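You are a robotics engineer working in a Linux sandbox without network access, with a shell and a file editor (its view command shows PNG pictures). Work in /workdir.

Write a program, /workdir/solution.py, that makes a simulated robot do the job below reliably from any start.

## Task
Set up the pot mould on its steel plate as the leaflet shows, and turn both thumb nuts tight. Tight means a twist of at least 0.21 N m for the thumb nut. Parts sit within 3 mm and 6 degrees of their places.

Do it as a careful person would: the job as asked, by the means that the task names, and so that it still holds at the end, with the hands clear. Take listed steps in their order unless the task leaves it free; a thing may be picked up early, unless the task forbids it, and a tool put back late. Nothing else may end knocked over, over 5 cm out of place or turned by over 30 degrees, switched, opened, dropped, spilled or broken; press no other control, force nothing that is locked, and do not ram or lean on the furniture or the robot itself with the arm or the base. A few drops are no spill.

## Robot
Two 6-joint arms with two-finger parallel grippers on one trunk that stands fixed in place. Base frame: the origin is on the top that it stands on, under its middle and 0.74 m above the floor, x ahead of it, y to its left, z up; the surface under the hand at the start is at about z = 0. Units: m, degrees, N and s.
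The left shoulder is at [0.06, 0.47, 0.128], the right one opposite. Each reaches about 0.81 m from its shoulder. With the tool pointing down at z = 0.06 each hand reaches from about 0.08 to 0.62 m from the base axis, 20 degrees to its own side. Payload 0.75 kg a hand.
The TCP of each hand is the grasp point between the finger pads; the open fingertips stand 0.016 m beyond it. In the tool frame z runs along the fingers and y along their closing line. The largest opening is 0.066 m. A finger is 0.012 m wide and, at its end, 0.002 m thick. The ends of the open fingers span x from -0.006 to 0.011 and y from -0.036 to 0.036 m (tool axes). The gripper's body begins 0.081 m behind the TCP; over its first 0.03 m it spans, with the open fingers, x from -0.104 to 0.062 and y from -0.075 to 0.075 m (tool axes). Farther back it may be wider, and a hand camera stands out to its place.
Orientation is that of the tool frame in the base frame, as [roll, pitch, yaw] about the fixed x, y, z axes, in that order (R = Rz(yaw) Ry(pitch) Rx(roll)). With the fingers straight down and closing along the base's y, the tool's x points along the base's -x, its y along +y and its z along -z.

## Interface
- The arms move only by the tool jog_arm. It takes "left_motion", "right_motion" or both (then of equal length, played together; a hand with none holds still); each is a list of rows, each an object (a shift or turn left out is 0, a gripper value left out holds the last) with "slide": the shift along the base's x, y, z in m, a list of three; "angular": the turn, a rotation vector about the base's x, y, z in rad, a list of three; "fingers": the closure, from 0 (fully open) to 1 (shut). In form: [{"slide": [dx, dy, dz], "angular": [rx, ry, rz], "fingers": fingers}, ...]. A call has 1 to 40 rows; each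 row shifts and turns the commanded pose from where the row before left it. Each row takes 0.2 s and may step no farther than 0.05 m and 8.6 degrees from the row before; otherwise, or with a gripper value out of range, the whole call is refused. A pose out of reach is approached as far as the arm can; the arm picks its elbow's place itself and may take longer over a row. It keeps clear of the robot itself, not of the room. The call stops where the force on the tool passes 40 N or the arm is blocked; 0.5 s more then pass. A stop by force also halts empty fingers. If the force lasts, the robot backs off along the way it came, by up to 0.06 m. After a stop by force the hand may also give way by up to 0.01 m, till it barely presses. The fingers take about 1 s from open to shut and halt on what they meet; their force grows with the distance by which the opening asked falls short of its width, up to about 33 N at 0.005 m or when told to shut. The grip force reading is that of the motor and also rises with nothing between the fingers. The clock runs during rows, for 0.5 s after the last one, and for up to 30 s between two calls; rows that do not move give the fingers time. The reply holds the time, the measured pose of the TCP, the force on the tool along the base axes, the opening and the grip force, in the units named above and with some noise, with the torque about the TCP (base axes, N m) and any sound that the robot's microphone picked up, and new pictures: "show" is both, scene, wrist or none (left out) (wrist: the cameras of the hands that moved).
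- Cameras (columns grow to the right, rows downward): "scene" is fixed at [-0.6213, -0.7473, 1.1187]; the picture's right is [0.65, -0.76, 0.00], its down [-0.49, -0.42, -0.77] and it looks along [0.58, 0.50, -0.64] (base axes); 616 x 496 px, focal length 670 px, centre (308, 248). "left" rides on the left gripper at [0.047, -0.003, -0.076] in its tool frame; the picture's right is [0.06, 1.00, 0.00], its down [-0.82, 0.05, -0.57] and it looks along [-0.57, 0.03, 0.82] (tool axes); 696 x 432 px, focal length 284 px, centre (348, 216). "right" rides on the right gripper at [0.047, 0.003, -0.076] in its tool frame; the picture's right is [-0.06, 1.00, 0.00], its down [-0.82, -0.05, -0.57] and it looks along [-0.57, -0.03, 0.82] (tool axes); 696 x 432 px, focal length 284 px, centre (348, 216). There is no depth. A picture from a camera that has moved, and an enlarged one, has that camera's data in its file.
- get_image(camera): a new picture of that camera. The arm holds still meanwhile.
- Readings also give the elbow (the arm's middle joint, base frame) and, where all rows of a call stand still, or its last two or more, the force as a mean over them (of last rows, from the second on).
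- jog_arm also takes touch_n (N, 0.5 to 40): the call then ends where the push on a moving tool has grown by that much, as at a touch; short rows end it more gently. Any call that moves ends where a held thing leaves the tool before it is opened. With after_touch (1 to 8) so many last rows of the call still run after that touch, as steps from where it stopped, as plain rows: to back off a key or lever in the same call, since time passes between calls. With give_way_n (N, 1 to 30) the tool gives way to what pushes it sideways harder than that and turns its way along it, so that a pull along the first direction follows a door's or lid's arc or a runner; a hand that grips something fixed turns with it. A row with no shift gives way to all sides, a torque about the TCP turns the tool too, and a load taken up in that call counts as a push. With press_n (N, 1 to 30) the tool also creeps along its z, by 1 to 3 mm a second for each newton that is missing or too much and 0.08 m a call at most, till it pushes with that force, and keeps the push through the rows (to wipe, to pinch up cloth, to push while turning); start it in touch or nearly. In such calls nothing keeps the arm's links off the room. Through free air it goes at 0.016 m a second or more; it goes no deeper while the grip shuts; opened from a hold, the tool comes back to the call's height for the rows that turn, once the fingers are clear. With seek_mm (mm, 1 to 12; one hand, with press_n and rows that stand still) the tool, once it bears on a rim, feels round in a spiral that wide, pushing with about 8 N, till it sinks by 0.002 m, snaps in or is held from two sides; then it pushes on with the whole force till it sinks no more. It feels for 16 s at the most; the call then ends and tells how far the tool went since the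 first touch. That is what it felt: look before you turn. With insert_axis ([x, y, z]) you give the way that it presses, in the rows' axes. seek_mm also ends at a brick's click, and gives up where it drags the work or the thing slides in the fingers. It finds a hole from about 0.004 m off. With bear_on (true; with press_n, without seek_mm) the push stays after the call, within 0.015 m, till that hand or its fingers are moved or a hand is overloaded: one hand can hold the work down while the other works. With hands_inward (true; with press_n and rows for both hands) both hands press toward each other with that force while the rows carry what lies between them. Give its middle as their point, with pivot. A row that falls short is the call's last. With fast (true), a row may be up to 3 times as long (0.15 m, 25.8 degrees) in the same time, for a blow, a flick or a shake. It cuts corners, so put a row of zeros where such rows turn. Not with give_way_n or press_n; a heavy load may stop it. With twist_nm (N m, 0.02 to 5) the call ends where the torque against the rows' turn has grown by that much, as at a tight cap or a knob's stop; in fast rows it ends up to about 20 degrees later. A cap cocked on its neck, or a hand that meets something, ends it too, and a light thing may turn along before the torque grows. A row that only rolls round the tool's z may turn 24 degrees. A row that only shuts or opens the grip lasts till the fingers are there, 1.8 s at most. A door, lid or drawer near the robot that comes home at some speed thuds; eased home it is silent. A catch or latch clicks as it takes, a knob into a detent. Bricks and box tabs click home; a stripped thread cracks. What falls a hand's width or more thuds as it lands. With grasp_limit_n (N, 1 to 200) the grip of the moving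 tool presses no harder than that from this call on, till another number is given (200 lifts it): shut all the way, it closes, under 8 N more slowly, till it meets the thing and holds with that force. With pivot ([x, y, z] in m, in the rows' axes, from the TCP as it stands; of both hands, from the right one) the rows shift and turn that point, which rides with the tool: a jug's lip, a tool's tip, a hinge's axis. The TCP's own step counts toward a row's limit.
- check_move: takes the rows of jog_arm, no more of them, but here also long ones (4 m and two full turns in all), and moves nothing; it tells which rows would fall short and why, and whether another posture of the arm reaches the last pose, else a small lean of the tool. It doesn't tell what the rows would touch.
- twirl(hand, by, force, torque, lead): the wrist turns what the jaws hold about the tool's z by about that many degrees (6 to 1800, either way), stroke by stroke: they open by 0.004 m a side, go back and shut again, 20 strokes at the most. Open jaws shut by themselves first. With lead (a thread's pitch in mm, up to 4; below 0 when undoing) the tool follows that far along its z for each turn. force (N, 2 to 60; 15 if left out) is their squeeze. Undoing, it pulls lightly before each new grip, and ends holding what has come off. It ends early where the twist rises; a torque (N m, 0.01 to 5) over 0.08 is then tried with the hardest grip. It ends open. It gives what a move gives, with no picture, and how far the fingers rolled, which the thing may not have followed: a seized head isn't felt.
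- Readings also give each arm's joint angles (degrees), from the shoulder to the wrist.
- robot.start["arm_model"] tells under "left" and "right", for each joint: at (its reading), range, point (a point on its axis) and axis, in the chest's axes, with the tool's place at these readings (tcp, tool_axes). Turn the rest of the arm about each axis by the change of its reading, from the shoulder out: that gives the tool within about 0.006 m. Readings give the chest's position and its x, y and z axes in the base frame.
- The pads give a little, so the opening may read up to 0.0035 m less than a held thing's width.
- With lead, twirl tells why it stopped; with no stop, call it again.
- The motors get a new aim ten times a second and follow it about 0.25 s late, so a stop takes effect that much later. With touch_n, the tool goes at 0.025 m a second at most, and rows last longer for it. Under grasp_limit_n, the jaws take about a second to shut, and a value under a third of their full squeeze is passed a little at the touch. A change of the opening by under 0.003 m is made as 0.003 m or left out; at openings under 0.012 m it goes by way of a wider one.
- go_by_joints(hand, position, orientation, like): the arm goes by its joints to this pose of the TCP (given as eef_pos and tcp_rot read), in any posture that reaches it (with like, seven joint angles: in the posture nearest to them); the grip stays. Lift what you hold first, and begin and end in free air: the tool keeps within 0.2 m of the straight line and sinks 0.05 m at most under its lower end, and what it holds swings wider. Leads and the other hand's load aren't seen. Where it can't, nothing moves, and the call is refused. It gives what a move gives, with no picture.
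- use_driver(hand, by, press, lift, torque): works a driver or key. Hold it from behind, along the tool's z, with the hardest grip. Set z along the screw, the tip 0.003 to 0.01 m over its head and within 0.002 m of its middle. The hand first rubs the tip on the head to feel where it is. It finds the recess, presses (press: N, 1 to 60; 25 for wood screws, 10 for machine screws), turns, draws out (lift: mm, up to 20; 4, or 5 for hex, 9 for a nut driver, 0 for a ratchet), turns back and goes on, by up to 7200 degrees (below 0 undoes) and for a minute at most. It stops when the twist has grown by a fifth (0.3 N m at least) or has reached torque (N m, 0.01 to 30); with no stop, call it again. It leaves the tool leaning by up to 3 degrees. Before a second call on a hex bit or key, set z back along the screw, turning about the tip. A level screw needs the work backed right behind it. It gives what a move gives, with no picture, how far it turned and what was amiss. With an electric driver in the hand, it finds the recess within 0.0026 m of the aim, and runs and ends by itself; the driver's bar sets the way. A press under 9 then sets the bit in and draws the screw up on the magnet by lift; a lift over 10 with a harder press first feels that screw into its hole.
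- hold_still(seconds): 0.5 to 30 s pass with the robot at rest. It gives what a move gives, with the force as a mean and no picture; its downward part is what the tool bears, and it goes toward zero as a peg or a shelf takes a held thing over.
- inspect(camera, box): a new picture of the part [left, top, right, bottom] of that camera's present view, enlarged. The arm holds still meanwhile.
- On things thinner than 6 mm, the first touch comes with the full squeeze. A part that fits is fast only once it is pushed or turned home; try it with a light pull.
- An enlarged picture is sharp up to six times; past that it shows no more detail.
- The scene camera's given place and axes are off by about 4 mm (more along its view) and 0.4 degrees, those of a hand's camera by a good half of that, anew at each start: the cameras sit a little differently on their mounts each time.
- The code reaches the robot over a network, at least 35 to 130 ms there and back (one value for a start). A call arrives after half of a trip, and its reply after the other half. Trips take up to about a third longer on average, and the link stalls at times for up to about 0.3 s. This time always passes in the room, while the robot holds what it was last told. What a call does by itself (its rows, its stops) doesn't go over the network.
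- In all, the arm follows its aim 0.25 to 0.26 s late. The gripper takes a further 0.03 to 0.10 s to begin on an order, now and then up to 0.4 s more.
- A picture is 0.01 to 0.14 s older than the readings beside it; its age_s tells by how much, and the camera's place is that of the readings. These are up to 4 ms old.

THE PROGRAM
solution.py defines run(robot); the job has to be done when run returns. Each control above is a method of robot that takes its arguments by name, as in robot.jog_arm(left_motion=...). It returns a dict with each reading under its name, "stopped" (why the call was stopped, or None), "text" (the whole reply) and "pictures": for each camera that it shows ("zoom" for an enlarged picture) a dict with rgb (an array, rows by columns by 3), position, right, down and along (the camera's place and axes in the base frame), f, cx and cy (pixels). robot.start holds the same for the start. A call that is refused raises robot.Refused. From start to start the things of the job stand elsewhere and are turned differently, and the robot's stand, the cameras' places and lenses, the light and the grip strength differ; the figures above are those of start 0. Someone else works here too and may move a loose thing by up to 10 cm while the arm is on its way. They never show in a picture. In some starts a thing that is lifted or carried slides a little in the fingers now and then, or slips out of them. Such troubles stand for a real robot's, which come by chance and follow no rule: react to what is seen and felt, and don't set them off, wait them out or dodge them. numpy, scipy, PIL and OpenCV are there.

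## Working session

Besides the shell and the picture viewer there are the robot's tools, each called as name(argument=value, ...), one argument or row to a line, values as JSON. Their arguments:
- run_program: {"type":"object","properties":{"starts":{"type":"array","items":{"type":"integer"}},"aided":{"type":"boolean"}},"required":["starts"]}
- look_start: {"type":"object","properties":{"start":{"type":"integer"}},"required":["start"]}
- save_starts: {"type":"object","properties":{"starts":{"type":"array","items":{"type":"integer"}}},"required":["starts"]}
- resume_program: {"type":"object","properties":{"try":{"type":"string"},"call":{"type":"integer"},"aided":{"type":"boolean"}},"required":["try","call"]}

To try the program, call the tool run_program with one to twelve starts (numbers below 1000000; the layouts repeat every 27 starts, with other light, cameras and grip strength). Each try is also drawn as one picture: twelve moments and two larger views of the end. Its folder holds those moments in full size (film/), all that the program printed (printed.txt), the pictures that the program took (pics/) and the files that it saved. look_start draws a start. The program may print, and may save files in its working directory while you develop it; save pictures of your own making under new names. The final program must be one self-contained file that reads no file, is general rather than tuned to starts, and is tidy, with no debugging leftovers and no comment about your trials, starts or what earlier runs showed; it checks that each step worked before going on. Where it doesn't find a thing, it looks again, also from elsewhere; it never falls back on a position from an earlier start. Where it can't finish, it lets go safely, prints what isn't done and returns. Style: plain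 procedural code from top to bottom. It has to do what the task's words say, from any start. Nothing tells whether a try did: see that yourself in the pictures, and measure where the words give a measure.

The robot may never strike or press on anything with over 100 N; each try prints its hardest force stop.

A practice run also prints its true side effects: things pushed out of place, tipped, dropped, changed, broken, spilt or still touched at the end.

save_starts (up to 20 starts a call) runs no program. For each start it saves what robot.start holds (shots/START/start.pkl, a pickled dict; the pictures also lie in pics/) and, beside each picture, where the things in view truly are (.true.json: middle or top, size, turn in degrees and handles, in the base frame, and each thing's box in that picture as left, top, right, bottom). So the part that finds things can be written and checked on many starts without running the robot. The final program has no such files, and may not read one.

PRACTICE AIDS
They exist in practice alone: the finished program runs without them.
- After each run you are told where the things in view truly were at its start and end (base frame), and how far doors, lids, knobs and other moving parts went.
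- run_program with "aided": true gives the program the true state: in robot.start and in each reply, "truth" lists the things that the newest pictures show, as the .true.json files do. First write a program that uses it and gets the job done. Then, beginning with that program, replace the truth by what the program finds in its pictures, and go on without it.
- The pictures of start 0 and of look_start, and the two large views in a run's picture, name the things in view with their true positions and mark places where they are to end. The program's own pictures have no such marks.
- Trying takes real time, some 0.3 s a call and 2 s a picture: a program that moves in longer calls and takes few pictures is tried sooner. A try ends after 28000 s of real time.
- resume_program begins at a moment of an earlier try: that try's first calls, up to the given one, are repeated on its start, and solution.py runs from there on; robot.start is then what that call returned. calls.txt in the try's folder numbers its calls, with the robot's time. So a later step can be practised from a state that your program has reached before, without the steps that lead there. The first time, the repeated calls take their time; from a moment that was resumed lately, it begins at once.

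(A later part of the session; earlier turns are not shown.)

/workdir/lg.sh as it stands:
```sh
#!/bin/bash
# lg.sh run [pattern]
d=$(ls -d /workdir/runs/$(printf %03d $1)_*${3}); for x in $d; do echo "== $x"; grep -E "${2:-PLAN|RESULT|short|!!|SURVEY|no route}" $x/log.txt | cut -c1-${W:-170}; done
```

```bash
cd /workdir && cat src/plan.py src/arm.py src/dev.py
```

```text
# ---------------------------------------------------------------- choosing grips and viewpoints

PAD = np.array([2, 0, 6]) * MM
SIGHT_LEAN = 10
TILTS = (0, -10, 10, -20, 20, -28, 28, -36, 36, -45, 45)


def grips_on(width, release, places, headings=(0, 180), roll=0, cost=0.0):
    """Tool poses in a part's frame with the pads' middle at these places, coming from its top rolled about its x.

    width lies between the pads, and the further opening release frees the part."""
    return [{"T": pose(np.array(place) * MM) @ spin("x", roll) @ spin("z", heading) @ spin("y", tilt) @ spin("x", 180)
             @ pose(-PAD), "width": width * MM, "free": min((width + release) * MM, FULL_OPENING),
             "cost": cost + abs(place[0]) / 22 + (tilt / 25) ** 2}
            for place in places for heading in headings for tilt in TILTS]


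def along(xs, y, z):
    return [(sign * x, y, z) for x in xs for sign in ((1, -1) if x else (1,))]


def grips_all_round(width, height, depth, inset, xs):
    """The grips on the bottom and the sides of a block that has fallen over."""
    return (grips_on(width, 10, along(xs, 0, depth), roll=180)
            + grips_on(height, 10, along(xs, inset, height / 2), roll=-90)
            + grips_on(height, 10, along(xs, -inset, height / 2), roll=90))


GRIPS = {
    "core": grips_on(56, 10, along((0, 20, 38), 0, 33)) + grips_all_round(56, 46, 13, 12, (0, 25)),
    "long wall": grips_on(12, 7, along((0, 15, 30, 50, 68), 0, 50)) + grips_all_round(12, 62, 12, 4, (0, 25, 50)),
    "end wall": grips_on(10, 6, along((0, 12, 30), 0, 54)) + grips_all_round(10, 62, 10, 5, (0, 22)),
    "collar": (grips_on(24, 8, [(0, -73, 10), (0, 73, 10)], (90, 270))
               + grips_on(7.9, 10, along((35,), 56.6, 10) + along((35,), -56.6, 10), cost=1)),
    "bar": grips_on(26, 10, along((0, 15, 45, 70), 0, 12)),
    "pin": grips_on(17.8, 10, [(0, 0, 57)], range(0, 360, 30)),
    "nut": (grips_on(29.6, 9, [(0, 0, 17)], np.arange(22.5, 360, 45))
            + grips_on(29.6, 9, [(0, 0, 8)], np.arange(22.5, 360, 45), 180)),
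}


def strain(q):
    """A cost that grows as the joints near the ends of their ranges."""
    slack = np.degrees(np.minimum(q - LOWEST_JOINTS, HIGHEST_JOINTS - q))
    return (np.maximum(1 - slack / 18, 0) ** 2).sum() + (q[3] / 1.5) ** 2 + 0.2 * (q[5] / np.pi) ** 2


def off_part(tool, distance):
    """The tool's pose moved upward along the faces of its fingers."""
    way = np.array([0, 0, 1]) - tool[2, 1] * tool[:3, 1]
    return pose(tool[:3, 3] + distance * way / np.linalg.norm(way), tool[:3, :3])


def way_up(side, part, place, grip, opening, room, rise):
    """The joints from the grip on a part at this place up into the open, or None if that way isn't clear."""
    gripper, bodies = gripper_balls(opening), standing(part)
    loaded = np.r_[gripper, gripper_balls(FULL_OPENING), load_balls(part["shape"], inv(grip))]
    path = []
    for height in np.arange(0, 0.19, 0.012):
        q = reachable(side, off_part(place @ grip, height))
        if q is None or room_at(side, q, gripper, bodies) < min(room + 0.05 * height, TRAVEL_ROOM):
            return None
        path.append(q)
        if (height >= rise and room_at(side, q, loaded, bodies) >= TRAVEL_ROOM
                and room_between(moved_balls(tool_pose(side, q), gripper), [node(place, part["shape"])]) >= TRAVEL_ROOM):
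            return path
    return None


def standoff(tool, grip):
    """How far the tool has to stay back from this pose to keep its fingertips off the table."""
    tips = [(x, y, 0.016) for x in (-0.004, 0.01) for y in (-grip["free"] / 2, grip["free"] / 2)]
    return max(0.002 - carry(tool, tips)[:, 2].min(), 0) / -tool[2, 2]


def best_move(part, start, ends, most_cost=20):
    """The easiest way for one hand to take the part from the start to one of the ends, or None."""
    options = []
    for side, (number, grip) in itertools.product(ARMS, enumerate(GRIPS[part["kind"]])):
        tool = start @ grip["T"]
        usable = tool[2, 2] < -0.6 and grip["cost"] < most_cost and (side, number) not in part.get("barred", ())
        first = reachable(side, lifted(tool, 0.05)) if usable else None
        for end in ends if first is not None else ():
            there = end @ grip["T"]
            last = reachable(side, lifted(there, 0.05)) if there[2, 2] < -0.6 and abs(there[2, 1]) < 0.1 else None
            if last is not None and (back := np.ceil(max(standoff(tool, grip), standoff(there, grip)) / MM)) < 8:
                total = grip["cost"] + strain(first) + strain(last) + 0.1 * abs(first[5] - last[5]) + (back / 6) ** 2
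                options.append((total + 3 * abs(tool[2, 1]), side, number, back, end))
    options.sort(key=lambda option: option[0])
    best = {"cost": most_cost}
    for spare, room, extra in ((0.016, 0.005, 0), (0.008, 0.002, 1.0)):
        ways = {}
        for cost, side, number, back, end in options[:250]:
            if cost + extra >= best["cost"]:
                break
            grip = GRIPS[part["kind"]][number]
            T, opening = grip["T"] @ pose((0, 0, -back * MM)), min(grip["width"] + spare, FULL_OPENING)
            if (side, number, back) not in ways:
                clear = room_between(moved_balls(T, HAND_BALLS), [node(pose(), part["shape"])]) > 0.004
                ways[side, number, back] = clear and way_up(side, part, start, T, opening, room, 0.06)
            down = ways[side, number, back] and way_up(side, part, end, T, grip["free"], 0.0008, 0.048)
            if down:
                best = dict(grip, T=T, cost=cost + extra, side=side, number=number, end=end, opening=opening,
                            up=ways[side, number, back], down=down, seated=False)
    return best if "side" in best else None


def free_spots(part, rest):
    """Places on the table between the arms with room for the part in this turn and the fingers, the nearest first."""
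    bodies = standing(part)
    rest = on_table(pose(-rest[:3, :3] @ part["shape"]["middle"], rest[:3, :3])[None], part["shape"])[0]
    around = load_balls(part["shape"], rest)
    places = [np.array([x, y]) for x in np.arange(0.09, min(0.55, CELL["back limit"] - 0.1), 0.03)
              for y in np.arange(-0.33, 0.34, 0.03)]
    for x, y in sorted(places, key=lambda p: max(np.linalg.norm(p - shoulder[:2]) for shoulder in SHOULDER.values())):
        for yaw in (0, 45, 90, 135):
            if room_between(moved_balls(flat(x, y, yaw), around), bodies) > 0.02:
                yield [flat(x, y, yaw + half) @ rest for half in (0, 180)]


def plan_move(part, seats):
    """The next move of an upright part: to one of its seats, or first to a spot from which that is easier."""
    start = world(part)
    best = best_move(part, start, seats)
    if best:
        best["seated"] = True
    for count, spots in enumerate(free_spots(part, pose())):
        if part["kind"] in ("pin", "nut"):
            if count % 4:
                continue
            spots = [spots[0] @ spin("z", yaw) for yaw in range(0, 360, 45)]
        limit = (best["cost"] if best else 20) - 2.5
        if limit < 1 or count > (60 if best else 400):
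            break
        first = best_move(part, start, spots, limit)
        onward = first and best_move(part, first["end"], seats, limit - first["cost"])
        if onward:
            best = dict(first, cost=first["cost"] + onward["cost"] + 2.5)
    return best


def outward(arm, point):
    """The heading from the arm's shoulder to the point."""
    return np.degrees(np.arctan2(*(point - SHOULDER[arm["side"]])[1::-1]))


def viewpoint(arm, points, distance, dip, heading, bodies, roll=0):
    """Joints at which the camera sees the points past its fingers, about from this distance, dip and heading."""
    side, some, mount = arm["side"], carried_balls(arm), arm["camera"]["T"]
    middle, options = (points.min(0) + points.max(0)) / 2, []
    for swing, drop, stretch, twist in itertools.product((0, -18, 18, -40, 40, -75, 75), (0, -12, 12, -27, 27, 42),
                                                         (1, 0.8, 1.25), (0, -35, 35, -80, 80)):
        sight = pose(middle) @ spin("z", heading + swing) @ spin("y", 90 + dip + drop) @ pose((0, 0, -distance * stretch))
        tool = sight @ spin("z", roll + twist) @ spin("y", SIGHT_LEAN) @ pose(-mount[:3, 3])
        q = reachable(side, tool)
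        if q is not None:
            cost = (swing / 30) ** 2 + (drop / 25) ** 2 + ((stretch - 1) / 0.3) ** 2 + (twist / 70) ** 2 + strain(q)
            options.append((cost, q, tool))
    tall = [body for body in bodies if corners_of(body)[:, 2].max() > 0.125]
    best = (np.inf, None)
    for cost, q, tool in sorted(options, key=lambda option: option[0])[:300]:
        if cost < best[0] and room_at(side, q, some, bodies, 0.015) >= TRAVEL_ROOM:
            lens = dict(CELL["lenses"][side], camera=node(tool @ mount))
            fingers = [node(tool @ finger["T"], finger["shape"]) for finger in arm["fingers"].values()]
            seen = in_frame(lens, project(lens, points)[0], 8) & ~hidden((tool @ mount)[:3, 3], points, tall + fingers)
            if seen.any() and cost + 5 * (1 - seen.mean()) < best[0]:
                best = cost + 5 * (1 - seen.mean()), q
    return best[1]
# ---------------------------------------------------------------- the arms' state and plain moves
# An arm's "q" are its true joints: those that it reads plus the errors found by sight. Its "trim"
# is what the last look showed the hand to be off from there.

FRICTION = np.radians([0.1, 0.73, 0.35, 0.03, 0.05, 0.1])
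FULL_OPENING = 0.066
ARMS, THINGS, CELL = {}, [], {}


class Failed(Exception):
    """The job can't be finished."""


class Dropped(Exception):
    """A part has left the fingers."""


def read_pose(reply, side):
    angles = Rotation.from_euler("xyz", reply[side + "_tcp_rot"], degrees=True)
    return pose(reply[side + "_eef_pos"], angles.as_matrix())


def new_arm(side, start):
    hand, read = node(pose(), HAND_SHAPE), read_pose(start, side)
    mount = inv(read) @ camera_pose(start["pictures"][side])
    joints = joints_for(side, read)
    arm = {"side": side, "hand": hand, "given mount": mount, "camera": node(mount, None, hand),
           "fingers": {s: node(pose(), FINGERS[s], hand) for s in FINGERS}, "held": None,
           "opening": FULL_OPENING, "errors": np.zeros(12), "trim": pose(),
           "read": joints, "command": joints, "aim": joints, "way": np.ones(6), "bias": np.zeros(6)}
    update_arm(arm, read)
    return arm


def other_arm(arm):
    return ARMS["right" if arm["side"] == "left" else "left"]


def true_pose(side, read, errors):
    return tool_pose(side, read + errors[:6]) @ nudged(pose(), errors[6:])


def update_arm(arm, read=None):
    joints = None if read is None else joints_for(arm["side"], read)
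    if joints is not None:
        arm["read"] = joints
    arm["q"] = arm["read"] + arm["errors"][:6]
    arm["hand"]["T"] = arm["trim"] @ true_pose(arm["side"], arm["read"], arm["errors"])
    for s, finger in arm["fingers"].items():
        finger["T"] = pose((0, s * arm["opening"] / 2, 0))


def keep_trim(arm):
    """Go on from the pose at which the hand was just seen."""
    arm["trim"] = arm["hand"]["T"] @ inv(true_pose(arm["side"], arm["read"], arm["errors"]))


def joints_to(arm, T):
    """The true joints that bring the hand to this pose."""
    q = joints_for(arm["side"], inv(arm["trim"]) @ T @ inv(nudged(pose(), arm["errors"][6:])))
    if q is None:
        raise Failed("a pose is out of reach")
    return q


def take_reply(reply):
    for side, arm in ARMS.items():
        arm["opening"] = reply[side + "_gripper_width"]
        update_arm(arm, read_pose(reply, side))
        arm["twist"] = read_pose(reply, side)[:3, 2] @ reply[side + "_torque"]
    CELL["time"] = reply["time_s"]  #DEV
    CELL["reply"] = reply  #DEV


def rows_between(side, a, b, stride):
    count = 1
    while True:
        poses = [tool_pose(side, a + (b - a) * k / count) for k in range(count + 1)]
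        steps = np.array([gap(A, B) for A, B in zip(poses, poses[1:])])
        excess = max(np.linalg.norm(steps[:, :3], axis=1).max() / stride,
                     np.linalg.norm(steps[:, 3:], axis=1).max() / min(0.14, 0.03 + 5 * stride))
        if excess <= 1:
            return [{"slide": step[:3].tolist(), "angular": step[3:].tolist()} for step in steps]
        count = max(count + 1, int(count * excess))


def move(arm, waypoints, stride=0.03, learn=1.0, opening=None, turning=True, **stops):
    """Lead the arm through these joints, making up for friction and sag. Tells whether it went all the way.

    learn is the part of the remaining error that later moves take for sag. Without turning, friction
    is made up for as in the last move, so that the joints only ease off."""
    side, rows = arm["side"], []
    for q in waypoints:
        aim = q - arm["errors"][:6]
        arm["way"] = np.where((abs(aim - arm["aim"]) > 4e-4) & turning, np.sign(aim - arm["aim"]), arm["way"])
        command = aim + arm["bias"] + FRICTION * arm["way"]
        rows += rows_between(side, arm["command"], command, stride)
        arm["aim"], arm["command"] = aim, command
    if opening is not None:
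        rows[0]["fingers"] = float(np.clip(1 - opening / FULL_OPENING, 0, 1))
    rows.append({})
    for first in range(0, len(rows), 40):
        reply = CELL["robot"].jog_arm(**{side + "_motion": rows[first:first + 40]}, **stops)
        take_reply(reply)
        log_move(arm, rows, reply)  #DEV
        if reply["stopped"] or "out of reach" in reply["text"]:
            arm["aim"] = arm["command"] = arm["read"]
            if arm["held"]:
                set_fingers(arm, 0)
            return False
    if arm["held"] and arm["opening"] < 0.003:
        raise Dropped(arm)
    learn_sag(arm, learn)
    return True


def learn_sag(arm, share):
    arm["bias"] = arm["bias"] + share * np.clip(arm["aim"] - arm["read"], -0.04, 0.04)


def aimed_pose(arm):
    return arm["trim"] @ true_pose(arm["side"], arm["aim"], arm["errors"])


def slide(arm, goal, stride=0.01, learn=0.0):
    """Move the hand in a straight line."""
    start = aimed_pose(arm)
    d = gap(start, goal)
    count = int(max(np.linalg.norm(d[:3]), 0.15 * np.linalg.norm(d[3:])) / stride) + 1
    shares = np.r_[0.25, 1:count + 1] / count
    return move(arm, [joints_to(arm, nudged(start, d * share)) for share in shares], 2 * stride, learn)


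def gauge(place, along, across):
    """The matrix that gives a sideways miss in units of what is allowed (mm) along and across the place."""
    return spin("z", -yaw_of(place))[:2, :2] / MM / [[along], [across]]


def sideways_miss(arm, goal, points, allowed):
    """How far these points of the tool frame lie beside their places at the goal, by this gauge."""
    return np.linalg.norm((carry(arm["hand"]["T"], points) - carry(goal, points))[:, :2] @ allowed.T, axis=1).max()


def settle(arm, goal, points, allowed):
    """Come down on the goal with every joint sliding, again and again, till the points are over their places.

    Tells whether the arm could move freely."""
    q, above = joints_to(arm, goal), joints_to(arm, lifted(goal, 0.01))
    run_up = above - np.where(q >= above - 4e-4, 1, -1) * np.radians(0.55)
    for attempt in range(10):
        if attempt:
            learn_sag(arm, max(1 / attempt, 0.3))
        if not move(arm, [run_up, run_up, above, above, (above + q) / 2, q], 0.008, 0.0):
            return False
        miss = max(sideways_miss(arm, goal, points, allowed), abs(gap(arm["hand"]["T"], goal)[2]) / 0.0025)
        log("   settle", fmt(gap(goal, arm["hand"]["T"])), f"miss {miss:.2f}")  #DEV
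        if miss < 1 + 0.1 * attempt:
            break
    return True


def dip(arm, goal):
    """Go on to the goal in a straight line, so briskly that the joints don't stick."""
    start = aimed_pose(arm)
    d = gap(start, goal)
    count = max(round(np.linalg.norm(d[:3]) / 0.0048), 1)
    return move(arm, [joints_to(arm, nudged(start, d * k / count)) for k in range(1, count + 1)], 0.01, 0.0)


def ease_off(arm):
    """Stop pushing on what the hand bears against."""
    move(arm, [joints_to(arm, lifted(arm["hand"]["T"], -0.002))], learn=0.0, turning=False)


def set_fingers(arm, opening):
    row = {"fingers": float(np.clip(1 - opening / FULL_OPENING, 0, 1))}
    take_reply(CELL["robot"].jog_arm(**{arm["side"] + "_motion": [row, {}, {}]}))
    log_move(arm, [row], CELL["reply"])  #DEV
    if arm["held"] and arm["opening"] < 0.003:
        raise Dropped(arm)
import pickle, time
LOG=open('log.txt','w'); KEPT=[0]
def log(*a): print(f"[{CELL.get('time',0):.0f}]",*a,file=LOG,flush=True)
def fmt(d): return ' '.join(f'{x:5.1f}' for x in d[:3]*1e3)+' /'+' '.join(f'{x:5.1f}' for x in np.degrees(d[3:]))
def log_move(arm,rows,reply):
    odd=[l for l in reply['text'].split('\n') if not l.startswith(('left_','right_','time_s','chest','stops so far','hardest press','head pan')) and 'joints allow' not in l]
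    if odd: log('  !!',arm['side'],len(rows),odd)
def keep(view,targets,tag):
    im=np.clip(view['rgb'],0,255).astype(np.uint8).copy(); bodies=all_bodies(); cols=((0,255,0),(255,0,255),(0,255,255),(255,255,0))
    for k,t in enumerate(targets):
        pts,tan=outline(view,t,bodies)
        if len(pts):
            for a in np.round(project(view,carry(world(t),pts))[0]).astype(int): im[a[1],a[0]]=cols[min(k,1)]
    KEPT[0]+=1; cv2.imwrite(f'k{KEPT[0]:03d}_{tag}.png',im[...,::-1]); LOG.write(f'k{KEPT[0]} ')
def spy(part,always=False):
    if part is None or 'truth' not in CELL['robot'].start or not(always or part['kind'] in SPY): return ''
    T=CELL['robot'].get_image(camera='scene')['truth']; m=middle_of(part)
    t=min(T,key=lambda t:np.linalg.norm(np.array(t['centre'])-m)+(0 if part['kind'].split()[0] in t['name'] else 1))
    return f"TRUE {t['name']} {t['centre']} yaw {t['yaw']} tilt {t['tilt']} {t['foot_top_z']}"
SPY=()

class Counting:
    def __init__(s,r,n=0): s.r=r; s.n=n; s.start=r.start; s.Refused=r.Refused
    def __getattr__(s,name):
        def call(**k):
            s.n+=1; return getattr(s.r,name)(**k)
        return call
def checkpoint():
    n=CELL['robot'].n; log('CK',n)
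    cell={k:v for k,v in CELL.items() if k not in('robot','reply')}
    cell['lenses']={k:{a:b for a,b in v.items() if not isinstance(a,tuple) and a not in('rgb','tone')} for k,v in CELL['lenses'].items()}
    pickle.dump((ARMS,THINGS,cell),open(f'ck{n}.pkl','wb'))
_run=run
RESUME=None
def run(robot):
    t0=time.time()
    try:
        if RESUME is None: _run(Counting(robot))
        else:
            a,t,c=pickle.load(open(f'/workdir/{RESUME[0]}/ck{RESUME[1]}.pkl','rb'))
            ARMS.update(a); THINGS[:]=t; CELL.update(c); CELL['robot']=Counting(robot,RESUME[1])
            for x in THINGS: x['shape']=SHAPES[x['kind']]
            try: assemble()
            except Failed as e: print('Not done:',e); log('FAILED',e)
    finally:
        log('END real',round(time.time()-t0),'cpu',round(time.process_time()))
```

```bash
cd /workdir && cat src/see.py src/shapes.py; W=200 ./lg.sh 030 "SURVEY|MOVED|found|PLAN|FAILED" start47 | tail -40
```

```text
# ---------------------------------------------------------------- looking and measuring

ERROR_SPREAD = np.r_[np.radians([0.7, 0.7, 0.7, 3, 3, 3]), spread(1, 0.3)]
HAND_SPREAD = spread(1.2, 0.3)
UPRIGHT_SPREAD = spread((0.5, 0.5, 0.003), (0.003, 0.003, 0.3))


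def ranged(reach, step):
    return np.arange(-round(reach / step), round(reach / step) + 1) * step


def all_bodies():
    return standing() + [body for arm in ARMS.values() for body in arm_bodies(arm)]


def middle_of(thing):
    return carry(world(thing), thing["shape"]["middle"])


def corners_of(*things):
    return np.concatenate([carry(world(thing), thing["shape"]["corners"]) for thing in things])


def snap(name, points=None):
    """A new view by this camera, enlarged round the points where that is worth it."""
    lens = CELL["lenses"][name]
    size = lens["size"]
    pixels = np.array([(0, 0), size]) if points is None else np.clip(project(lens, points)[0], 0, size)
    half = size * max(((np.ptp(pixels, axis=0) + 24) / size).max(), 1 / 5) / 2
    if half[0] > 0.42 * size[0]:
        picture = CELL["robot"].get_image(camera=name)["pictures"][name]
    else:
        middle = np.clip((pixels.min(0) + pixels.max(0)) / 2, half, size - half)
        box = [int(edge) for edge in np.r_[middle - half, middle + half]]
        picture = CELL["robot"].inspect(camera=name, box=box)["pictures"]["zoom"]
    return make_view(picture, lens["camera"])


def snapshot(view, anchor=None):
    """A copy of the view, with its camera and the robot in it fixed as they are now, or tied to the anchor."""
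    frame = pose() if anchor is None else inv(world(anchor))
    robot = [node(frame @ world(body), body["shape"], anchor) for arm in ARMS.values() for body in arm_bodies(arm)]
    camera = node(frame @ world(view["camera"]), None, anchor)
    return dict(view, camera=camera, robot=robot + [CELL["fixtures"]], fields={})


def fit_mount(arm, views):
    """Find where the camera really sits from the fingers' edges in its views."""
    fingers, shifts = list(arm["fingers"].values()), ranged(6, 1)
    arm["camera"]["T"] = arm["given mount"]
    hand = arm["hand"]["T"]
    grid = pose_grid(pose(), np.zeros(3), shifts, shifts, shifts, [0], [0], [0])
    scores = sum(edge_scores(view, finger, [], hand @ grid @ finger["T"], 2)[0] for finger in fingers for view in views)
    arm["camera"]["T"] = inv(grid[scores.argmax()]) @ arm["given mount"]
    result = fit(views, fingers, [], [(arm["camera"], arm["given mount"], spread(2.5, 0.02))], [1, 0.6, 0.4])
    log("mount", arm["side"], fmt(gap(arm["given mount"], arm["camera"]["T"])), result[1].round(2))  #DEV


def sight_plate(arm, view, doubt):
    """Find the hand's pose from the plate in its view, if it is off by up to doubt degrees, and keep the sighting.

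    Gives the view, tied to the plate, in a list that is empty if the plate wasn't seen."""
    hand, plate, bodies, views = arm["hand"], CELL["plate"], all_bodies(), []
    angles = ranged(doubt, 0.7)
    grid = pose_grid(pose(), world(arm["camera"])[:3, 3], [0], [0], [0], angles, angles, ranged(doubt, 1.5))
    scores = edge_scores(view, plate, bodies, grid @ plate["T"], 3, 200)[0]
    hand["T"] = inv(grid[scores.argmax()]) @ hand["T"]
    covariance, share, count = fit([view], [plate], bodies, [(hand, hand["T"], spread(15, 3))], [8, 5, 3, 2, 1.5])
    log("sight", arm["side"], np.degrees(arm["read"]).round(), fmt(gap(true_pose(arm["side"], arm["read"], arm["errors"]), hand["T"])), share.round(2), count)  #DEV
    keep(view, [plate], "sight")  #DEV
    if share[0] > 0.55 and count[0] > 120:
        weights = np.linalg.cholesky(np.linalg.inv(4 * covariance + np.diag(spread(0.3, 0.06) ** 2))).T
        CELL["sightings"].append((arm["side"], arm["read"], inv(plate["T"]) @ hand["T"], weights))
        views.append(snapshot(view, plate))
        solve_errors()
    update_arm(arm)
    return views


def solve_errors():
    """Find the joints' errors and the plate's place that best explain all sightings."""
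    sigma, first = np.r_[ERROR_SPREAD, ERROR_SPREAD, 0.02, 0.02, 0.05], CELL["plate"]["T"]

    def unpack(z):
        x = z * sigma
        return {"left": x[:12], "right": x[12:24]}, nudged(first, np.array([x[24], x[25], 0, 0, 0, x[26]]))

    def misfit(z):
        errors, plate = unpack(z)
        misses = np.array([weights @ gap(plate @ seen, true_pose(side, read, errors[side]))
                           for side, read, seen, weights in CELL["sightings"]])
        return np.r_[z, (misses / (1 + (misses ** 2).sum(1, keepdims=True) / 60) ** 0.25).ravel()]

    result = least_squares(misfit, np.r_[np.r_[ARMS["left"]["errors"], ARMS["right"]["errors"]] / sigma[:24], 0, 0, 0],
                           method="lm", ftol=1e-4)
    errors, CELL["plate"]["T"] = unpack(result.x)
    CELL["misfit"] = np.linalg.norm(result.fun[27:].reshape(-1, 6), axis=1).round(1)  #DEV
    for side, arm in ARMS.items():
        arm["errors"] = errors[side]
        update_arm(arm)


def sightings_by(arm):
    return sum(sighting[0] == arm["side"] for sighting in CELL["sightings"])


def calibrate(arm):
    """Learn the arm's errors by looking at the plate from several sides. Gives the views."""
    shots, views = [], []
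    for distance, dip, swing, roll in ((0.27, 70, 25, 55), (0.27, 70, -25, -55), (0.33, 38, 35, -25), (0.33, 38, -35, 25),
                                       (0.24, 88, 0, 0), (0.3, 55, 0, 0), (0.26, 50, 0, 85), (0.26, 50, 0, -85),
                                       (0.35, 60, 15, 30), (0.35, 60, -15, -30)):
        if len(views) >= 5:
            break
        points = carry(CELL["plate"]["T"], [(-0.04, 0, 0.02), (0.04, 0, 0.02)])
        q = viewpoint(arm, points, distance, dip, outward(arm, points.mean(0)) + swing,
                      standing() + arm_bodies(other_arm(arm)), roll)
        if q is not None and travel(arm, q):
            shots.append(snap(arm["side"]))
            if len(shots) == 2:
                fit_mount(arm, shots)
            views += sight_plate(arm, shots[-1], 9 if sightings_by(arm) < 2 else 4)
    if len(views) < 3:
        raise Failed(f"the {arm['side']} hand's camera doesn't show the plate clearly")
    return views


def search_near(views, thing, shifts, turns, bodies, lengthwise=None, blur=2):
    """Put the thing at the likeliest of the poses round its own, level with it."""
    T = world(thing)
    frame = flat(*middle_of(thing)[:2], yaw_of(T))
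    shifts_along = shifts if lengthwise is None else lengthwise
    grid = frame @ pose_grid(pose(), np.zeros(3), shifts_along, shifts, [0], [0], [0], turns) @ inv(frame) @ T
    best = grid[sum(edge_scores(view, thing, bodies, grid, blur, 150)[0] for view in views).argmax()]
    thing["T"] = thing["T"] @ inv(T) @ best


def look_at_part(arm, part):
    """Measure a part on the table from the hand above it. Tells whether it is there."""
    hand, before, bodies, results = arm["hand"], part["T"], all_bodies(), []
    views = [snap(arm["side"], corners_of(part) + 0.02 * np.sign(corners_of(part) - middle_of(part)))]
    read, doubt = hand["T"], spread((5, 5, 0.3), (0.2, 0.2, 4))
    for part["T"] in look_alikes(part):
        hand["T"] = read
        search_near(views, part, ranged(12, 1), ranged(6, 1.5), bodies, ranged(12 + 120 * part["shape"]["radius"], 1.5))
        _, share, count = fit(views, [part], bodies, [(part, part["T"], doubt), (hand, read, HAND_SPREAD)], [2, 1.2, 0.8])
        results.append((share[0] * (count[0] > 30), part["T"], hand["T"]))
    share, part["T"], hand["T"] = max(results, key=lambda result: result[0])
    log("  look", part["kind"], fmt(gap(before, part["T"])), "hand", fmt(gap(read, hand["T"])), np.round([r[0] for r in results], 2), count)  #DEV
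    keep(views[0], [part], "look")  #DEV
    if share > 0.55:
        keep_trim(arm)
    update_arm(arm)
    return share > 0.55


def restore(free):
    for n, T, _ in free:
        n["T"] = T


def sight_mould(views, mould, bodies, hands):
    """Find the hands' poses from the mould in their views, and the mould's if it has been shifted."""
    plate = mould[0]
    if fit(views, mould, bodies, hands, [3, 2])[1][0] > 0.45:
        return
    restore(hands)
    before = plate["T"]  #DEV
    search_near(views, plate, ranged(36, 3), ranged(12, 1.5), bodies, blur=4)
    share = fit(views, mould, bodies, hands + [(plate, plate["T"], spread((4, 4, 0.003), (0.003, 0.003, 2)))], [4, 3, 2])[1]
    log("  PLATE", fmt(gap(before, plate["T"])), share.round(2))  #DEV
    if share[0] < 0.42:
        restore(hands)
        plate["T"] = None
        raise Failed("the plate isn't in its place")


def look_at_work(arm, part, *trials):
    """Measure the part and the hand against the mould, with both hands' cameras. Tells whether the part is there.

    A trial holds poses to try for the part, in the frame that it hangs on, and six standard deviations.
    A later trial counts only if it fits clearly better."""
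    watcher, plate, bodies = other_arm(arm), CELL["plate"], all_bodies()
    mould = [plate] + [thing for thing in THINGS if thing["parent"] is plate and thing is not part]
    mould *= int(np.linalg.norm((middle_of(part) - middle_of(plate))[:2]) < 0.125)
    views = [snap(arm["side"]), snap(watcher["side"], corners_of(part, *mould[:1]))]
    if part["shape"]["radius"] < 0.04:
        around = middle_of(part) + 0.035 * np.r_[np.eye(3), -np.eye(3)]
        views += [snap(arm["side"], around), snap(watcher["side"], around)]
    free = [(a["hand"], a["hand"]["T"], HAND_SPREAD) for a in (arm, watcher)]
    if mould:
        sight_mould(views[:2], mould, bodies, free)
    walls = [thing for thing in mould if thing["kind"] == "long wall" and part["kind"] in ("long wall", "end wall")]
    free += [(wall, wall["T"], UPRIGHT_SPREAD) for wall in walls]
    start, results = [(n, n["T"], None) for n in [part] + [n for n, _, _ in free]], []
    for poses, doubt in trials:
        restore(start)
        frame = world(part) @ inv(part["T"])
        part["T"] = poses[sum(edge_scores(view, part, bodies, frame @ poses, 2, 120)[0] for view in views).argmax()]
        _, share, count = fit(views, [part] + mould, bodies, free + [(part, part["T"], doubt)], [2, 1.2, 0.8])
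        results.append((share[0] - 0.05 * len(results), share, count, [(n, n["T"], None) for n, _, _ in start]))
    _, share, count, poses = max(results, key=lambda result: result[0])
    restore(poses)
    log("  work", part["kind"], fmt(gap(start[0][1], part["T"])), "hand", fmt(gap(free[0][1], arm["hand"]["T"])), np.round([r[1][0] for r in results], 2), share[1:].round(2), count, [fmt(gap(T, n["T"])) for n, T, _ in free[2:]])  #DEV
    for view in views: keep(view, [part] + mould, "work")  #DEV
    for a in (arm, watcher):
        keep_trim(a)
    for wall, matched, shown in zip(mould, share[1:], count[1:]):
        if any(wall is other for other in walls) and matched < 0.4 and shown > 150:
            wall.update(T=None, parent=None)
            raise Failed("a long wall has fallen over")
    return share[0] > 0.45 and count[0] > 30
# ---------------------------------------------------------------- the parts and the hands
# A part's origin is the middle of its foot; x runs along it. A long wall's grooves face +y.

def plate_shape():
    solids = [block(-130, 130, -80, 80, 0, 10), block(-130, -79, -80, 80, 10, 16), block(79, 130, -80, 80, 10, 16),
              block(-79, 79, 53, 80, 10, 16), block(-79, 79, -80, -53, 10, 16)]
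    rods, rings = [], []
    for s in (-1, 1):
        rods += [(40 * s, 4, 10, 18), (108 * s, 8, 16, 72), (108 * s, 3.9, 72, 101)]
        rings += [(40 * s, 4, 10), (40 * s, 2, 22), (108 * s, 8, 16), (108 * s, 8, 72), (108 * s, 3, 102)]
    return make_shape(solids, rods, rings, painted=slice(5))


def long_wall_shape():
    solids = chamfered(-78, 78, -6, 2, 0, 62, 2.0) + [block(-50, 50, -10, -6, 23, 29)]
    for x0, x1 in ((-78, -71.5), (-60.6, 60.6), (71.5, 78)):
        solids += chamfered(x0, x1, 0, 6, 0, 62, 1.0)
    return make_shape(solids)


def collar_shape():
    return make_shape([block(-86.6, 86.6, 52.7, 60.6, 0, 12), block(-86.6, 86.6, -60.6, -52.7, 0, 12),
                       block(78.7, 86.6, -52.7, 52.7, 0, 12), block(-86.6, -78.7, -52.7, 52.7, 0, 12),
                       block(-12, 12, 60.6, 84.6, 0, 12), block(-12, 12, -84.6, -60.6, 0, 12)])


def on_board(x, up):
    """A point of the leaflet's leaning face."""
    return x, -96.5 + up * np.sin(np.radians(28)), 3 + up * np.cos(np.radians(28))


def leaflet_shape():
    solids = [solid([on_board(-210, 0), on_board(210, 0), (210, 96.5, 3), (-210, 96.5, 3)],
                    [on_board(-210, 297), on_board(210, 297), (210, 48, 265), (-210, 48, 265)], True)]
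    lines = [(on_board(-210, up), on_board(210, up)) for up in (0, 96, 182, 268, 297)]
    lines += [(on_board(x, 0), on_board(x, 297)) for x in (-210, 210)]
    lines += [(on_board(x, up), on_board(x, 268)) for x, up in ((-100, 96), (0, 10), (100, 96))]
    return make_shape(solids, lines=lines, pitch=4)


def fixture_shape():
    """The camera mast and the arms' feet."""
    solids = [solid(circle(0, 55, 0, 10), circle(0, 55, 85, 10), True),
              solid(circle(0, 30, 85, 8), circle(-170, 30, 550, 8), True), block(-210, -40, -60, 60, 550, 740)]
    for y in (-470, 470):
        solids += [solid(circle(60, radius, 0, 8) + (0, y, 0), circle(60, radius, top, 8) + (0, y, 0), True)
                   for radius, top in ((108, 22), (75, 165))] + [block(-140, 0, y - 60, y + 60, 0, 50)]
    return make_shape(solids, pitch=1000)


def guard_shape():
    """The space round the arms' feet that the robot keeps its hands out of."""
    solids = [solid(circle(60, 120, 0, 24) + (0, y, 0), circle(60, 120, 75, 24) + (0, y, 0), True) for y in (-470, 470)]
    return make_shape(solids + [block(-140, 60, y - 72, y + 72, 0, 85) for y in (-470, 470)], pitch=1000)


def finger_shape(s):
    """One finger in the tool frame, with its face at y = 0 and its back toward s."""
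    def ring(x0, x1, y0, y1, z):
        return [(x0, s * y0, z), (x1, s * y0, z), (x1, s * y1, z), (x0, s * y1, z)]
    solids = [solid(ring(-1.5, 9.5, -0.3, 2, 16), ring(-24, 23, 3, 24, -42), True),
              solid(ring(-24, 27, 2, 26, -42), ring(-30, 33, 2, 28, -56), True),
              solid(ring(-30, 33, 2, 28, -56), ring(-30, 27, 2, 28, -81), True)]
    lines = [((9, 0, 15.6), (-0.95, 0, 15.55)), ((-0.95, 0, 15.55), (-19.1, s * 5.06, -34)),
             ((9, s * 1.24, 15.6), (17.5, s * 16.2, -24))]
    return make_shape(solids, lines=lines)


SHAPES = {
    "plate": plate_shape(),
    "core": make_shape([block(-54, 54, -28, 28, 0, 46)], rings=[(-26, 5.7, 46), (26, 5.7, 46)]),
    "long wall": long_wall_shape(),
    "end wall": make_shape(chamfered(-43.6, 43.6, -5, 5, 0, 62, 1.5)),
    "collar": collar_shape(),
    "bar": make_shape([block(-122, 122, -13, 13, 0, 14)],
                      rings=[(-108, 4.5, 14), (108, 4.5, 14), (-26, 5.4, 14), (26, 5.4, 14)]),
    "pin": make_shape([solid(circle(0, 3.5, 0, 10), circle(0, 5, 2, 10), True)], rods=[(0, 5, 2, 45), (0, 8.9, 45, 59.5)],
                      rings=[(0, 8.9, 45), (0, 8.8, 59.8)], painted=slice(2, 3)),
    "nut": make_shape([solid(circle(0, 16, 6, 8), circle(0, 16, 18, 8)), solid(circle(0, 10, 0, 16), circle(0, 10, 6, 16), True)],
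                      rings=[(0, 4.2, 18)], painted=slice(1)),
    "holder": make_shape([block(-50, 50, -18, 18, 0, 22)], rings=[(-26, 6, 22), (26, 6, 22)]),
    "leaflet": leaflet_shape(),
}
FINGERS = {-1: finger_shape(-1), 1: finger_shape(1)}
FIXTURES, GUARD = fixture_shape(), node(pose(), guard_shape())
UPPER_ARM_SHAPE = make_shape([block(-22, 22, -54, 54, 0, 322), block(22, 85, -54, 54, 275, 322)], pitch=1000)
FOREARM_SHAPE = make_shape([block(-28, 28, -50, 50, -28, 200), block(-36, 36, -45, 45, 200, 330)], pitch=1000)
HAND_SHAPE = make_shape([block(-36, 36, -75, 75, -130, -81), block(-36, 36, -42, 42, -220, -130),
                         block(-104, -36, -26, 26, -145, -81), block(36, 62, -15, 15, -111, -81)], pitch=1000)ls: cannot access '/workdir/runs/024_*start47': No such file or directory
```

```bash
cd /workdir && cat lg.sh; grep -nE "SURVEY|MOVED|PLAN|FAILED|DROP|likely nut|try nut|look nut" runs/030_start47/log.txt | cut -c1-170 | tail -60; cat src/fit.py
```

```text
#!/bin/bash
# lg.sh run [pattern]
d=$(ls -d /workdir/runs/$(printf %03d $1)_*${3}); for x in $d; do echo "== $x"; grep -E "${2:-PLAN|RESULT|short|!!|SURVEY|no route}" $x/log.txt | cut -c1-${W:-170}; done
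26:[104] SURVEY 3 collar 379.6 -376.6  -0.0 / -0.0  -0.0 145.5
29:[104] SURVEY 3 core  90.3 -186.1  -0.0 / -0.0  -0.0 -94.2
32:[104] SURVEY 3 end wall 415.3  66.9  -0.0 /  0.0  -0.0 -122.2
35:[104] SURVEY 3 end wall 364.6 211.2  -0.0 /  0.0  -0.0 -93.0
39:[104] SURVEY 3 bar 214.8   2.2   0.0 /  0.0   0.0  94.2
42:[104] SURVEY 3 holder 417.2 302.8  -0.0 / -0.0  -0.0  89.8
46:[104] SURVEY 3 long wall 216.9 222.5   0.0 /  0.0  -0.0 -90.5
50:[104] SURVEY 3 long wall 121.4 131.7  -0.0 / -0.0  -0.0 101.5
53:[104] SURVEY 3 pin 417.9 207.0  -0.0 /  0.0  -0.0 -16.4
56:[104] SURVEY 3 pin 222.1 344.3  -0.0 /  0.0  -0.0  90.8
57:[104]    likely nut [12.8 11.6 12.4 10.7 12.8 11.6 10.6  9.3  9.5 11.8 10.6  9.2] [0.73 0.54 0.61 0.75 0.76 0.54 0.73 0.61 0.58 0.59 0.73 0.61]
58:[104]     try nut 309.2  28.1  -0.0 / -0.0  -0.0  76.2 0.88 59.0 [0.7]
59:[104]     try nut 309.1  29.0  -0.0 /  0.0  -0.0  85.5 0.86 59.0 [0.71]
60:[104]     try nut 308.7  28.6  -0.0 /  0.0   0.0 104.5 0.83 59.0 [0.77]
61:[104] SURVEY 3 nut 309.2  28.1  -0.0 / -0.0  -0.0  76.2
62:[104]    likely nut [12.6 12.1 12.6 10.7 10.7  9.3 10.  11.3 10.   9.5  9.4  9.4] [0.54 0.6  0.54 0.73 0.73 0.59 0.66 0.55 0.66 0.62 0.53 0.53]
63:[104]     try nut 662.0 542.8   0.0 / -0.0   0.0 -177.5 0.4 81.0 [0.29]
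64:[104]     try nut 663.8 544.5  -0.0 /  0.0  -0.0 -160.6 0.43 82.0 [0.31]
65:[104]     try nut 662.7 551.9   0.0 /  0.0  -0.0 -170.6 0.47 73.0 [0.39]
66:[104]     try nut 679.4 559.3   0.0 / -0.0   0.0  72.6 0.53 59.0 [0.49]
67:[104]     try nut 679.4 560.2   0.0 /  0.0  -0.0  88.1 0.52 64.0 [0.5]
68:[104]     try nut 679.4 560.2   0.0 /  0.0   0.0 109.1 0.51 61.0 [0.52]
69:[104] SURVEY 3 nut 679.4 560.2   0.0 /  0.0  -0.0  88.1
71:[104] PLAN core right seated tilt 10 cost 0.3 [ 0.09  -0.186 -0.   ] [ 0.475 -0.1    0.01 ]
100:[190] PLAN long wall right seated tilt 20 cost 0.9 [ 0.121  0.132 -0.   ] [ 0.478 -0.147  0.01 ]
103:[206] PLAN long wall right seated tilt 20 cost 1.1 [0.121 0.134 0.   ] [ 0.473 -0.054  0.01 ]
136:[298] PLAN long wall left transfer tilt 0 cost 3.1 [0.217 0.223 0.   ] [ 0.121 -0.001  0.   ]
154:[344] PLAN long wall right seated tilt 0 cost 0.5 [ 0.123 -0.004  0.   ] [ 0.478 -0.147  0.01 ]
215:[500] PLAN end wall left transfer tilt 0 cost 2.9 [ 0.365  0.211 -0.   ] [ 0.09 -0.    0.  ]
232:[555] PLAN end wall right seated tilt 10 cost 0.3 [ 0.09 -0.    0.  ] [ 0.41  -0.104  0.01 ]
281:[678] PLAN end wall left transfer tilt 0 cost 5.6 [ 0.415  0.067 -0.   ] [ 0.12 -0.    0.  ]
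300:[742] PLAN end wall right seated tilt 36 cost 2.8 [0.12 0.   0.  ] [ 0.541 -0.097  0.01 ]
334:[817] PLAN collar right seated tilt 0 cost 0.3 [ 0.38  -0.377 -0.   ] [ 0.475 -0.1    0.039]
365:[894] PLAN bar right seated tilt 10 cost 0.7 [0.215 0.002 0.   ] [ 0.475 -0.1    0.072]
395:[967] PLAN pin left transfer tilt 0 cost 2.8 [ 0.222  0.344 -0.   ] [ 0.09 -0.    0.  ]
419:[1024] PLAN pin right seated tilt 10 cost 0.3 [ 0.09 -0.    0.  ] [ 0.45  -0.102  0.044]
458:[1126] PLAN pin left transfer tilt 0 cost 3.4 [ 0.418  0.207 -0.   ] [ 0.09 -0.    0.  ]
477:[1186] PLAN pin right seated tilt 20 cost 0.7 [ 0.092 -0.001  0.   ] [ 0.501 -0.099  0.043]
510:[1273] PLAN nut right seated tilt 10 cost 0.2 [ 0.309  0.028 -0.   ] [ 0.368 -0.106  0.094]
511:[1289]   look nut  -2.2  -0.2   0.1 /  0.0   0.0  -9.4 hand   0.0   0.0  -1.1 / -0.1  -0.0   0.0 [0.97 0.82 0.96] [129.]
513:[1289] PLAN nut right seated tilt 10 cost 0.2 [0.307 0.028 0.   ] [ 0.368 -0.106  0.094]
514:[1299]   look nut  -0.2  -0.1   0.1 /  0.0  -0.0   0.2 hand   0.0   0.0  -0.9 / -0.1  -0.0   0.0 [0.98 0.99 0.98] [129.]
535:[1354] PLAN tighten right 0 65 395
588:[1724] FAILED no hand can bring the nut to its seat
# ---------------------------------------------------------------- matching shapes to pictures
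# A node is a pose that hangs on a parent node (or on the base frame), with or without a shape.
# A view is a picture with the node of its camera.

def node(T, shape=None, parent=None):
    return {"T": T, "shape": shape, "parent": parent}


def world(n):
    return n["T"] if n["parent"] is None else world(n["parent"]) @ n["T"]


def hangs_on(n, ancestor):
    return n is not None and (n is ancestor or hangs_on(n["parent"], ancestor))


def camera_pose(picture):
    axes = np.array([picture["right"], picture["down"], picture["along"]], float).T
    return pose(picture["position"], Rotation.from_matrix(axes).as_matrix())


def make_view(picture, camera):
    rgb = np.asarray(picture["rgb"], np.uint8)
    return {"rgb": rgb, "tone": cv2.GaussianBlur(np.log(np.float32(rgb) + 25), (0, 0), 0.7), "camera": camera,
            "f": picture["f"], "centre": np.array([picture["cx"], picture["cy"]]) - 0.5,
            "size": np.array(rgb.shape[1::-1]), "robot": [], "fields": {}}


def project(view, points):
    """Pixels and depths of points of the base frame."""
    p = carry(inv(world(view["camera"])), points)
    return view["centre"] + view["f"] * p[..., :2] / np.maximum(p[..., 2:], 1e-3), p[..., 2]


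def in_frame(view, pixels, border=2):
    return ((pixels >= border) & (pixels <= view["size"] - 1 - border)).all(-1)


def hidden(eye, points, bodies):
    """Which points the bodies hide from the eye."""
    covered = np.zeros(len(points), bool)
    rays = points - eye
    for body in bodies:
        shape, T = body["shape"], world(body)
        to_middle = carry(T, shape["middle"]) - eye
        t = np.clip(rays @ to_middle / (rays ** 2).sum(1), 0, 1)
        near = np.flatnonzero(~covered & (np.linalg.norm(t[:, None] * rays - to_middle, axis=1) < shape["radius"]))
        if len(near):
            normals, offsets = shape["planes"][:, :3], shape["planes"][:, 3] + 0.06 * MM
            d0 = normals @ carry(inv(T), eye) + offsets
            d1 = carry(inv(T), points[near]) @ normals.T + offsets
            cross = d0 / np.where(d0 == d1, 1e-12, d0 - d1)
            enter = np.where(d0 > 0, np.where(d1 > 0, 2, cross), 0)
            leave = np.where((d0 <= 0) & (d1 > 0), cross, 1)
            enter, leave = np.maximum.reduceat(enter, shape["firsts"], 1), np.minimum.reduceat(leave, shape["firsts"], 1)
            covered[near] = ((enter > 0) & (enter < leave)).any(1)
    return covered


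def outline(view, body, bodies, spacing=4.0):
    """The body's edge points that the view shows, with their tangents, in the body's frame."""
    shape, T = body["shape"], world(body)
    eye = world(view["camera"])[:3, 3]
    points, tangents = [shape["points"]], [shape["tangents"]]
    for x, radius, z0, z1 in shape["rods"]:
        away = carry(inv(T), eye)[:2] - (x, 0)
        if np.hypot(*away) > 1.2 * radius:
            z = np.arange(z0 + 0.75 * MM, z1, 1.5 * MM)
            for side in (-1, 1):
                a = np.arctan2(away[1], away[0]) + side * np.arccos(radius / np.hypot(*away))
                points.append(np.c_[0 * z + x + radius * np.cos(a), 0 * z + radius * np.sin(a), z])
                tangents.append(np.tile((0.0, 0.0, 1.0), (len(z), 1)))
    points, tangents = np.concatenate(points), np.concatenate(tangents)
    pixels, depth = project(view, carry(T, points))
    step = np.linalg.norm(project(view, carry(T, points + MM * tangents))[0] - pixels, axis=1)
    keep = np.flatnonzero(in_frame(view, pixels, 4) & (depth > 0.01) & (step > 0.2 * MM * view["f"] / depth))
    travelled = np.cumsum(np.minimum(1.5 * step[keep] / spacing, 1))
    keep = keep[np.diff(np.floor(travelled), prepend=0) > 0]
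    keep = keep[~hidden(eye, carry(T, points[keep]), bodies + view["robot"])]
    return points[keep], tangents[keep]


def edge_normals(view, T, points, tangents):
    pixels = project(view, carry(T, points))[0]
    d = project(view, carry(T, points + 0.2 * MM * tangents))[0] - pixels
    return pixels, np.c_[-d[:, 1], d[:, 0]] / np.linalg.norm(d, axis=1, keepdims=True)


def sample(image, pixels):
    pixels = pixels.astype(np.float32)
    return cv2.remap(image, pixels[..., 0], pixels[..., 1], cv2.INTER_LINEAR, borderMode=cv2.BORDER_REPLICATE)


def edge_offsets(view, pixels, normals, reach):
    """Offsets along the normals of the likeliest few edges, and how clear each is (0 to 1)."""
    steps = np.arange(-np.ceil(reach) - 4, np.ceil(reach) + 5)
    line = pixels[:, None] + steps[:, None] * normals[:, None]
    side = normals[:, None, ::-1] * (1, -1)
    profile = sum(sample(view["tone"], line + k * side) for k in (-1.5, 0, 1.5)) / 3
    slope = (profile[:, 2:] - profile[:, :-2]) / 2
    strength = np.linalg.norm(slope, axis=2)
    before, here, after = strength[:, 2:-4], strength[:, 3:-3], strength[:, 4:-2]
    sharp = here - np.minimum(strength[:, :-6], strength[:, 6:])
    offsets = steps[4:-4] + np.clip((after - before) / (2 * np.maximum(2 * here - before - after, 1e-6)), -0.5, 0.5)
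    clear = np.where((here >= before) & (here > after), sharp ** 2 / (sharp ** 2 + 0.03 ** 2) * (sharp > 0.008), 0)
    best = np.argsort(-clear * np.exp(-0.5 * (offsets / reach) ** 2), 1)[:, :4]
    return np.take_along_axis(offsets, best, 1), np.take_along_axis(clear, best, 1)


def fit(views, targets, bodies, free, reaches):
    """Move the free nodes until the targets' edges lie on the edges in the views.

    free lists (node, its expected pose, six standard deviations in its own axes); bodies may hide edges;
    reaches are the shrinking search distances in mm. Gives the covariance of the free nodes and, for each
    target, the share of its shown edge points that were matched and their number."""
    prior = block_diag(*[T[:3, :3] / part ** 2 @ T[:3, :3].T for _, T, sigma in free for part in sigma.reshape(2, 3)])
    for reach in reaches:
        found = []
        for view in views:
            for k, target in enumerate(targets):
                points, tangents = outline(view, target, bodies)
                if len(points):
                    pixels, normals = edge_normals(view, world(target), points, tangents)
                    scale = view["f"] * MM / np.median(project(view, carry(world(target), points))[1])
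                    width = max(reach * scale, 1.5)
                    offsets, clear = edge_offsets(view, pixels, normals, width)
                    found.append((view, k, points, normals, (pixels * normals).sum(1)[:, None] + offsets, clear, width, scale))
        for narrowing in (0.6, 0.45, 0.35):
            H = prior.copy()
            g = prior @ np.concatenate([gap(n["T"], expected) for n, expected, _ in free])
            matched = np.zeros((len(targets), 2))
            for view, k, points, normals, places, clear, width, scale in found:
                p = carry(world(targets[k]), points)
                pixels, depth = project(view, p)
                misses = places - (pixels * normals).sum(1)[:, None]
                likely = clear * np.exp(-0.5 * (misses / (narrowing * width)) ** 2)
                total = likely.sum(1)
                miss = (likely * misses).sum(1) / (total + 1e-9)
                weight = total / (total + 0.25) / (1.0 + (0.3 * scale) ** 2)
                pull = np.c_[normals * view["f"], -((pixels - view["centre"]) * normals).sum(1)] / depth[:, None]
                pull = pull @ world(view["camera"])[:3, :3].T
                J = np.zeros((len(p), len(prior)))
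                for i, (n, _, _) in enumerate(free):
                    sign = hangs_on(targets[k], n) - hangs_on(view["camera"], n)
                    if sign:
                        axes = np.eye(3) if n["parent"] is None else world(n["parent"])[:3, :3]
                        J[:, 6 * i:6 * i + 6] = sign * np.c_[pull @ axes, np.cross(p - world(n)[:3, 3], pull) @ axes]
                H += J.T @ (J * weight[:, None])
                g += J.T @ (weight * miss)
                matched[k] += ((clear > 0.2) & (abs(misses) < max(1.0, 0.4 * scale))).any(1).sum(), len(p)
            change = np.linalg.solve(H, g)
            for i, (n, _, _) in enumerate(free):
                n["T"] = nudged(n["T"], change[6 * i:6 * i + 6])
    return np.linalg.inv(H), matched[:, 0] / np.maximum(matched[:, 1], 1), matched[:, 1]


def edge_field(view, blur):
    """How strong an edge lies near each pixel, for eight directions of its normal."""
    if blur not in view["fields"]:
        tone = cv2.GaussianBlur(view["tone"], (0, 0), 0.6)
        gx, gy = cv2.Sobel(tone, -1, 1, 0, scale=1 / 8), cv2.Sobel(tone, -1, 0, 1, scale=1 / 8)
        xx, xy, yy = (gx * gx).sum(2), (gx * gy).sum(2), (gy * gy).sum(2)
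        strength = np.sqrt(xx + yy)
        strength = np.maximum(strength - cv2.morphologyEx(strength, cv2.MORPH_OPEN, np.ones((5, 5), np.uint8)), 0)
        strength = strength ** 2 / (strength ** 2 + 0.03 ** 2)
        direction = np.arctan2(2 * xy, xx - yy) / 2
        disc = cv2.getStructuringElement(cv2.MORPH_ELLIPSE, (2 * int(blur) + 1,) * 2)
        layers = [strength * np.cos(direction - k * np.pi / 8) ** 16 for k in range(8)]
        view["fields"][blur] = np.array([cv2.GaussianBlur(cv2.dilate(np.uint8(255 * a), disc), (0, 0), 0.5 + blur / 2)
                                         for a in layers])
    return view["fields"][blur]


def edge_scores(view, body, bodies, poses, blur, most=300):
    """The summed edge support for the body at each of these poses near its own, and the number of points."""
    points, tangents = outline(view, body, bodies)
    if not len(points):
        return np.zeros(len(poses)), 0
    some = np.linspace(0, len(points) - 1, min(most, len(points))).astype(int)
    normals = edge_normals(view, world(body), points[some], tangents[some])[1]
    layer = np.round(np.arctan2(normals[:, 1], normals[:, 0]) * 8 / np.pi).astype(int) % 8
    pixels = project(view, carry_all(poses, points[some]))[0]
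    u = np.clip(np.round(pixels), 0, view["size"] - 1).astype(int)
    support = edge_field(view, blur)[layer, u[..., 1], u[..., 0]] * in_frame(view, pixels)
    return support.mean(1) / 255 * len(points), len(points)


def pose_grid(T, pivot, *ranges):
    """Poses round T: every mix of these shifts (mm) and turns (degrees) about the pivot."""
    d = np.stack(np.meshgrid(*ranges, indexing="ij"), -1).reshape(-1, 6)
    R = turn(np.radians(d[:, 3:]))
    poses = np.tile(np.eye(4), (len(d), 1, 1))
    poses[:, :3, :3] = R @ T[:3, :3]
    poses[:, :3, 3] = R @ (T[:3, 3] - pivot) + pivot + d[:, :3] * MM
    return poses
```

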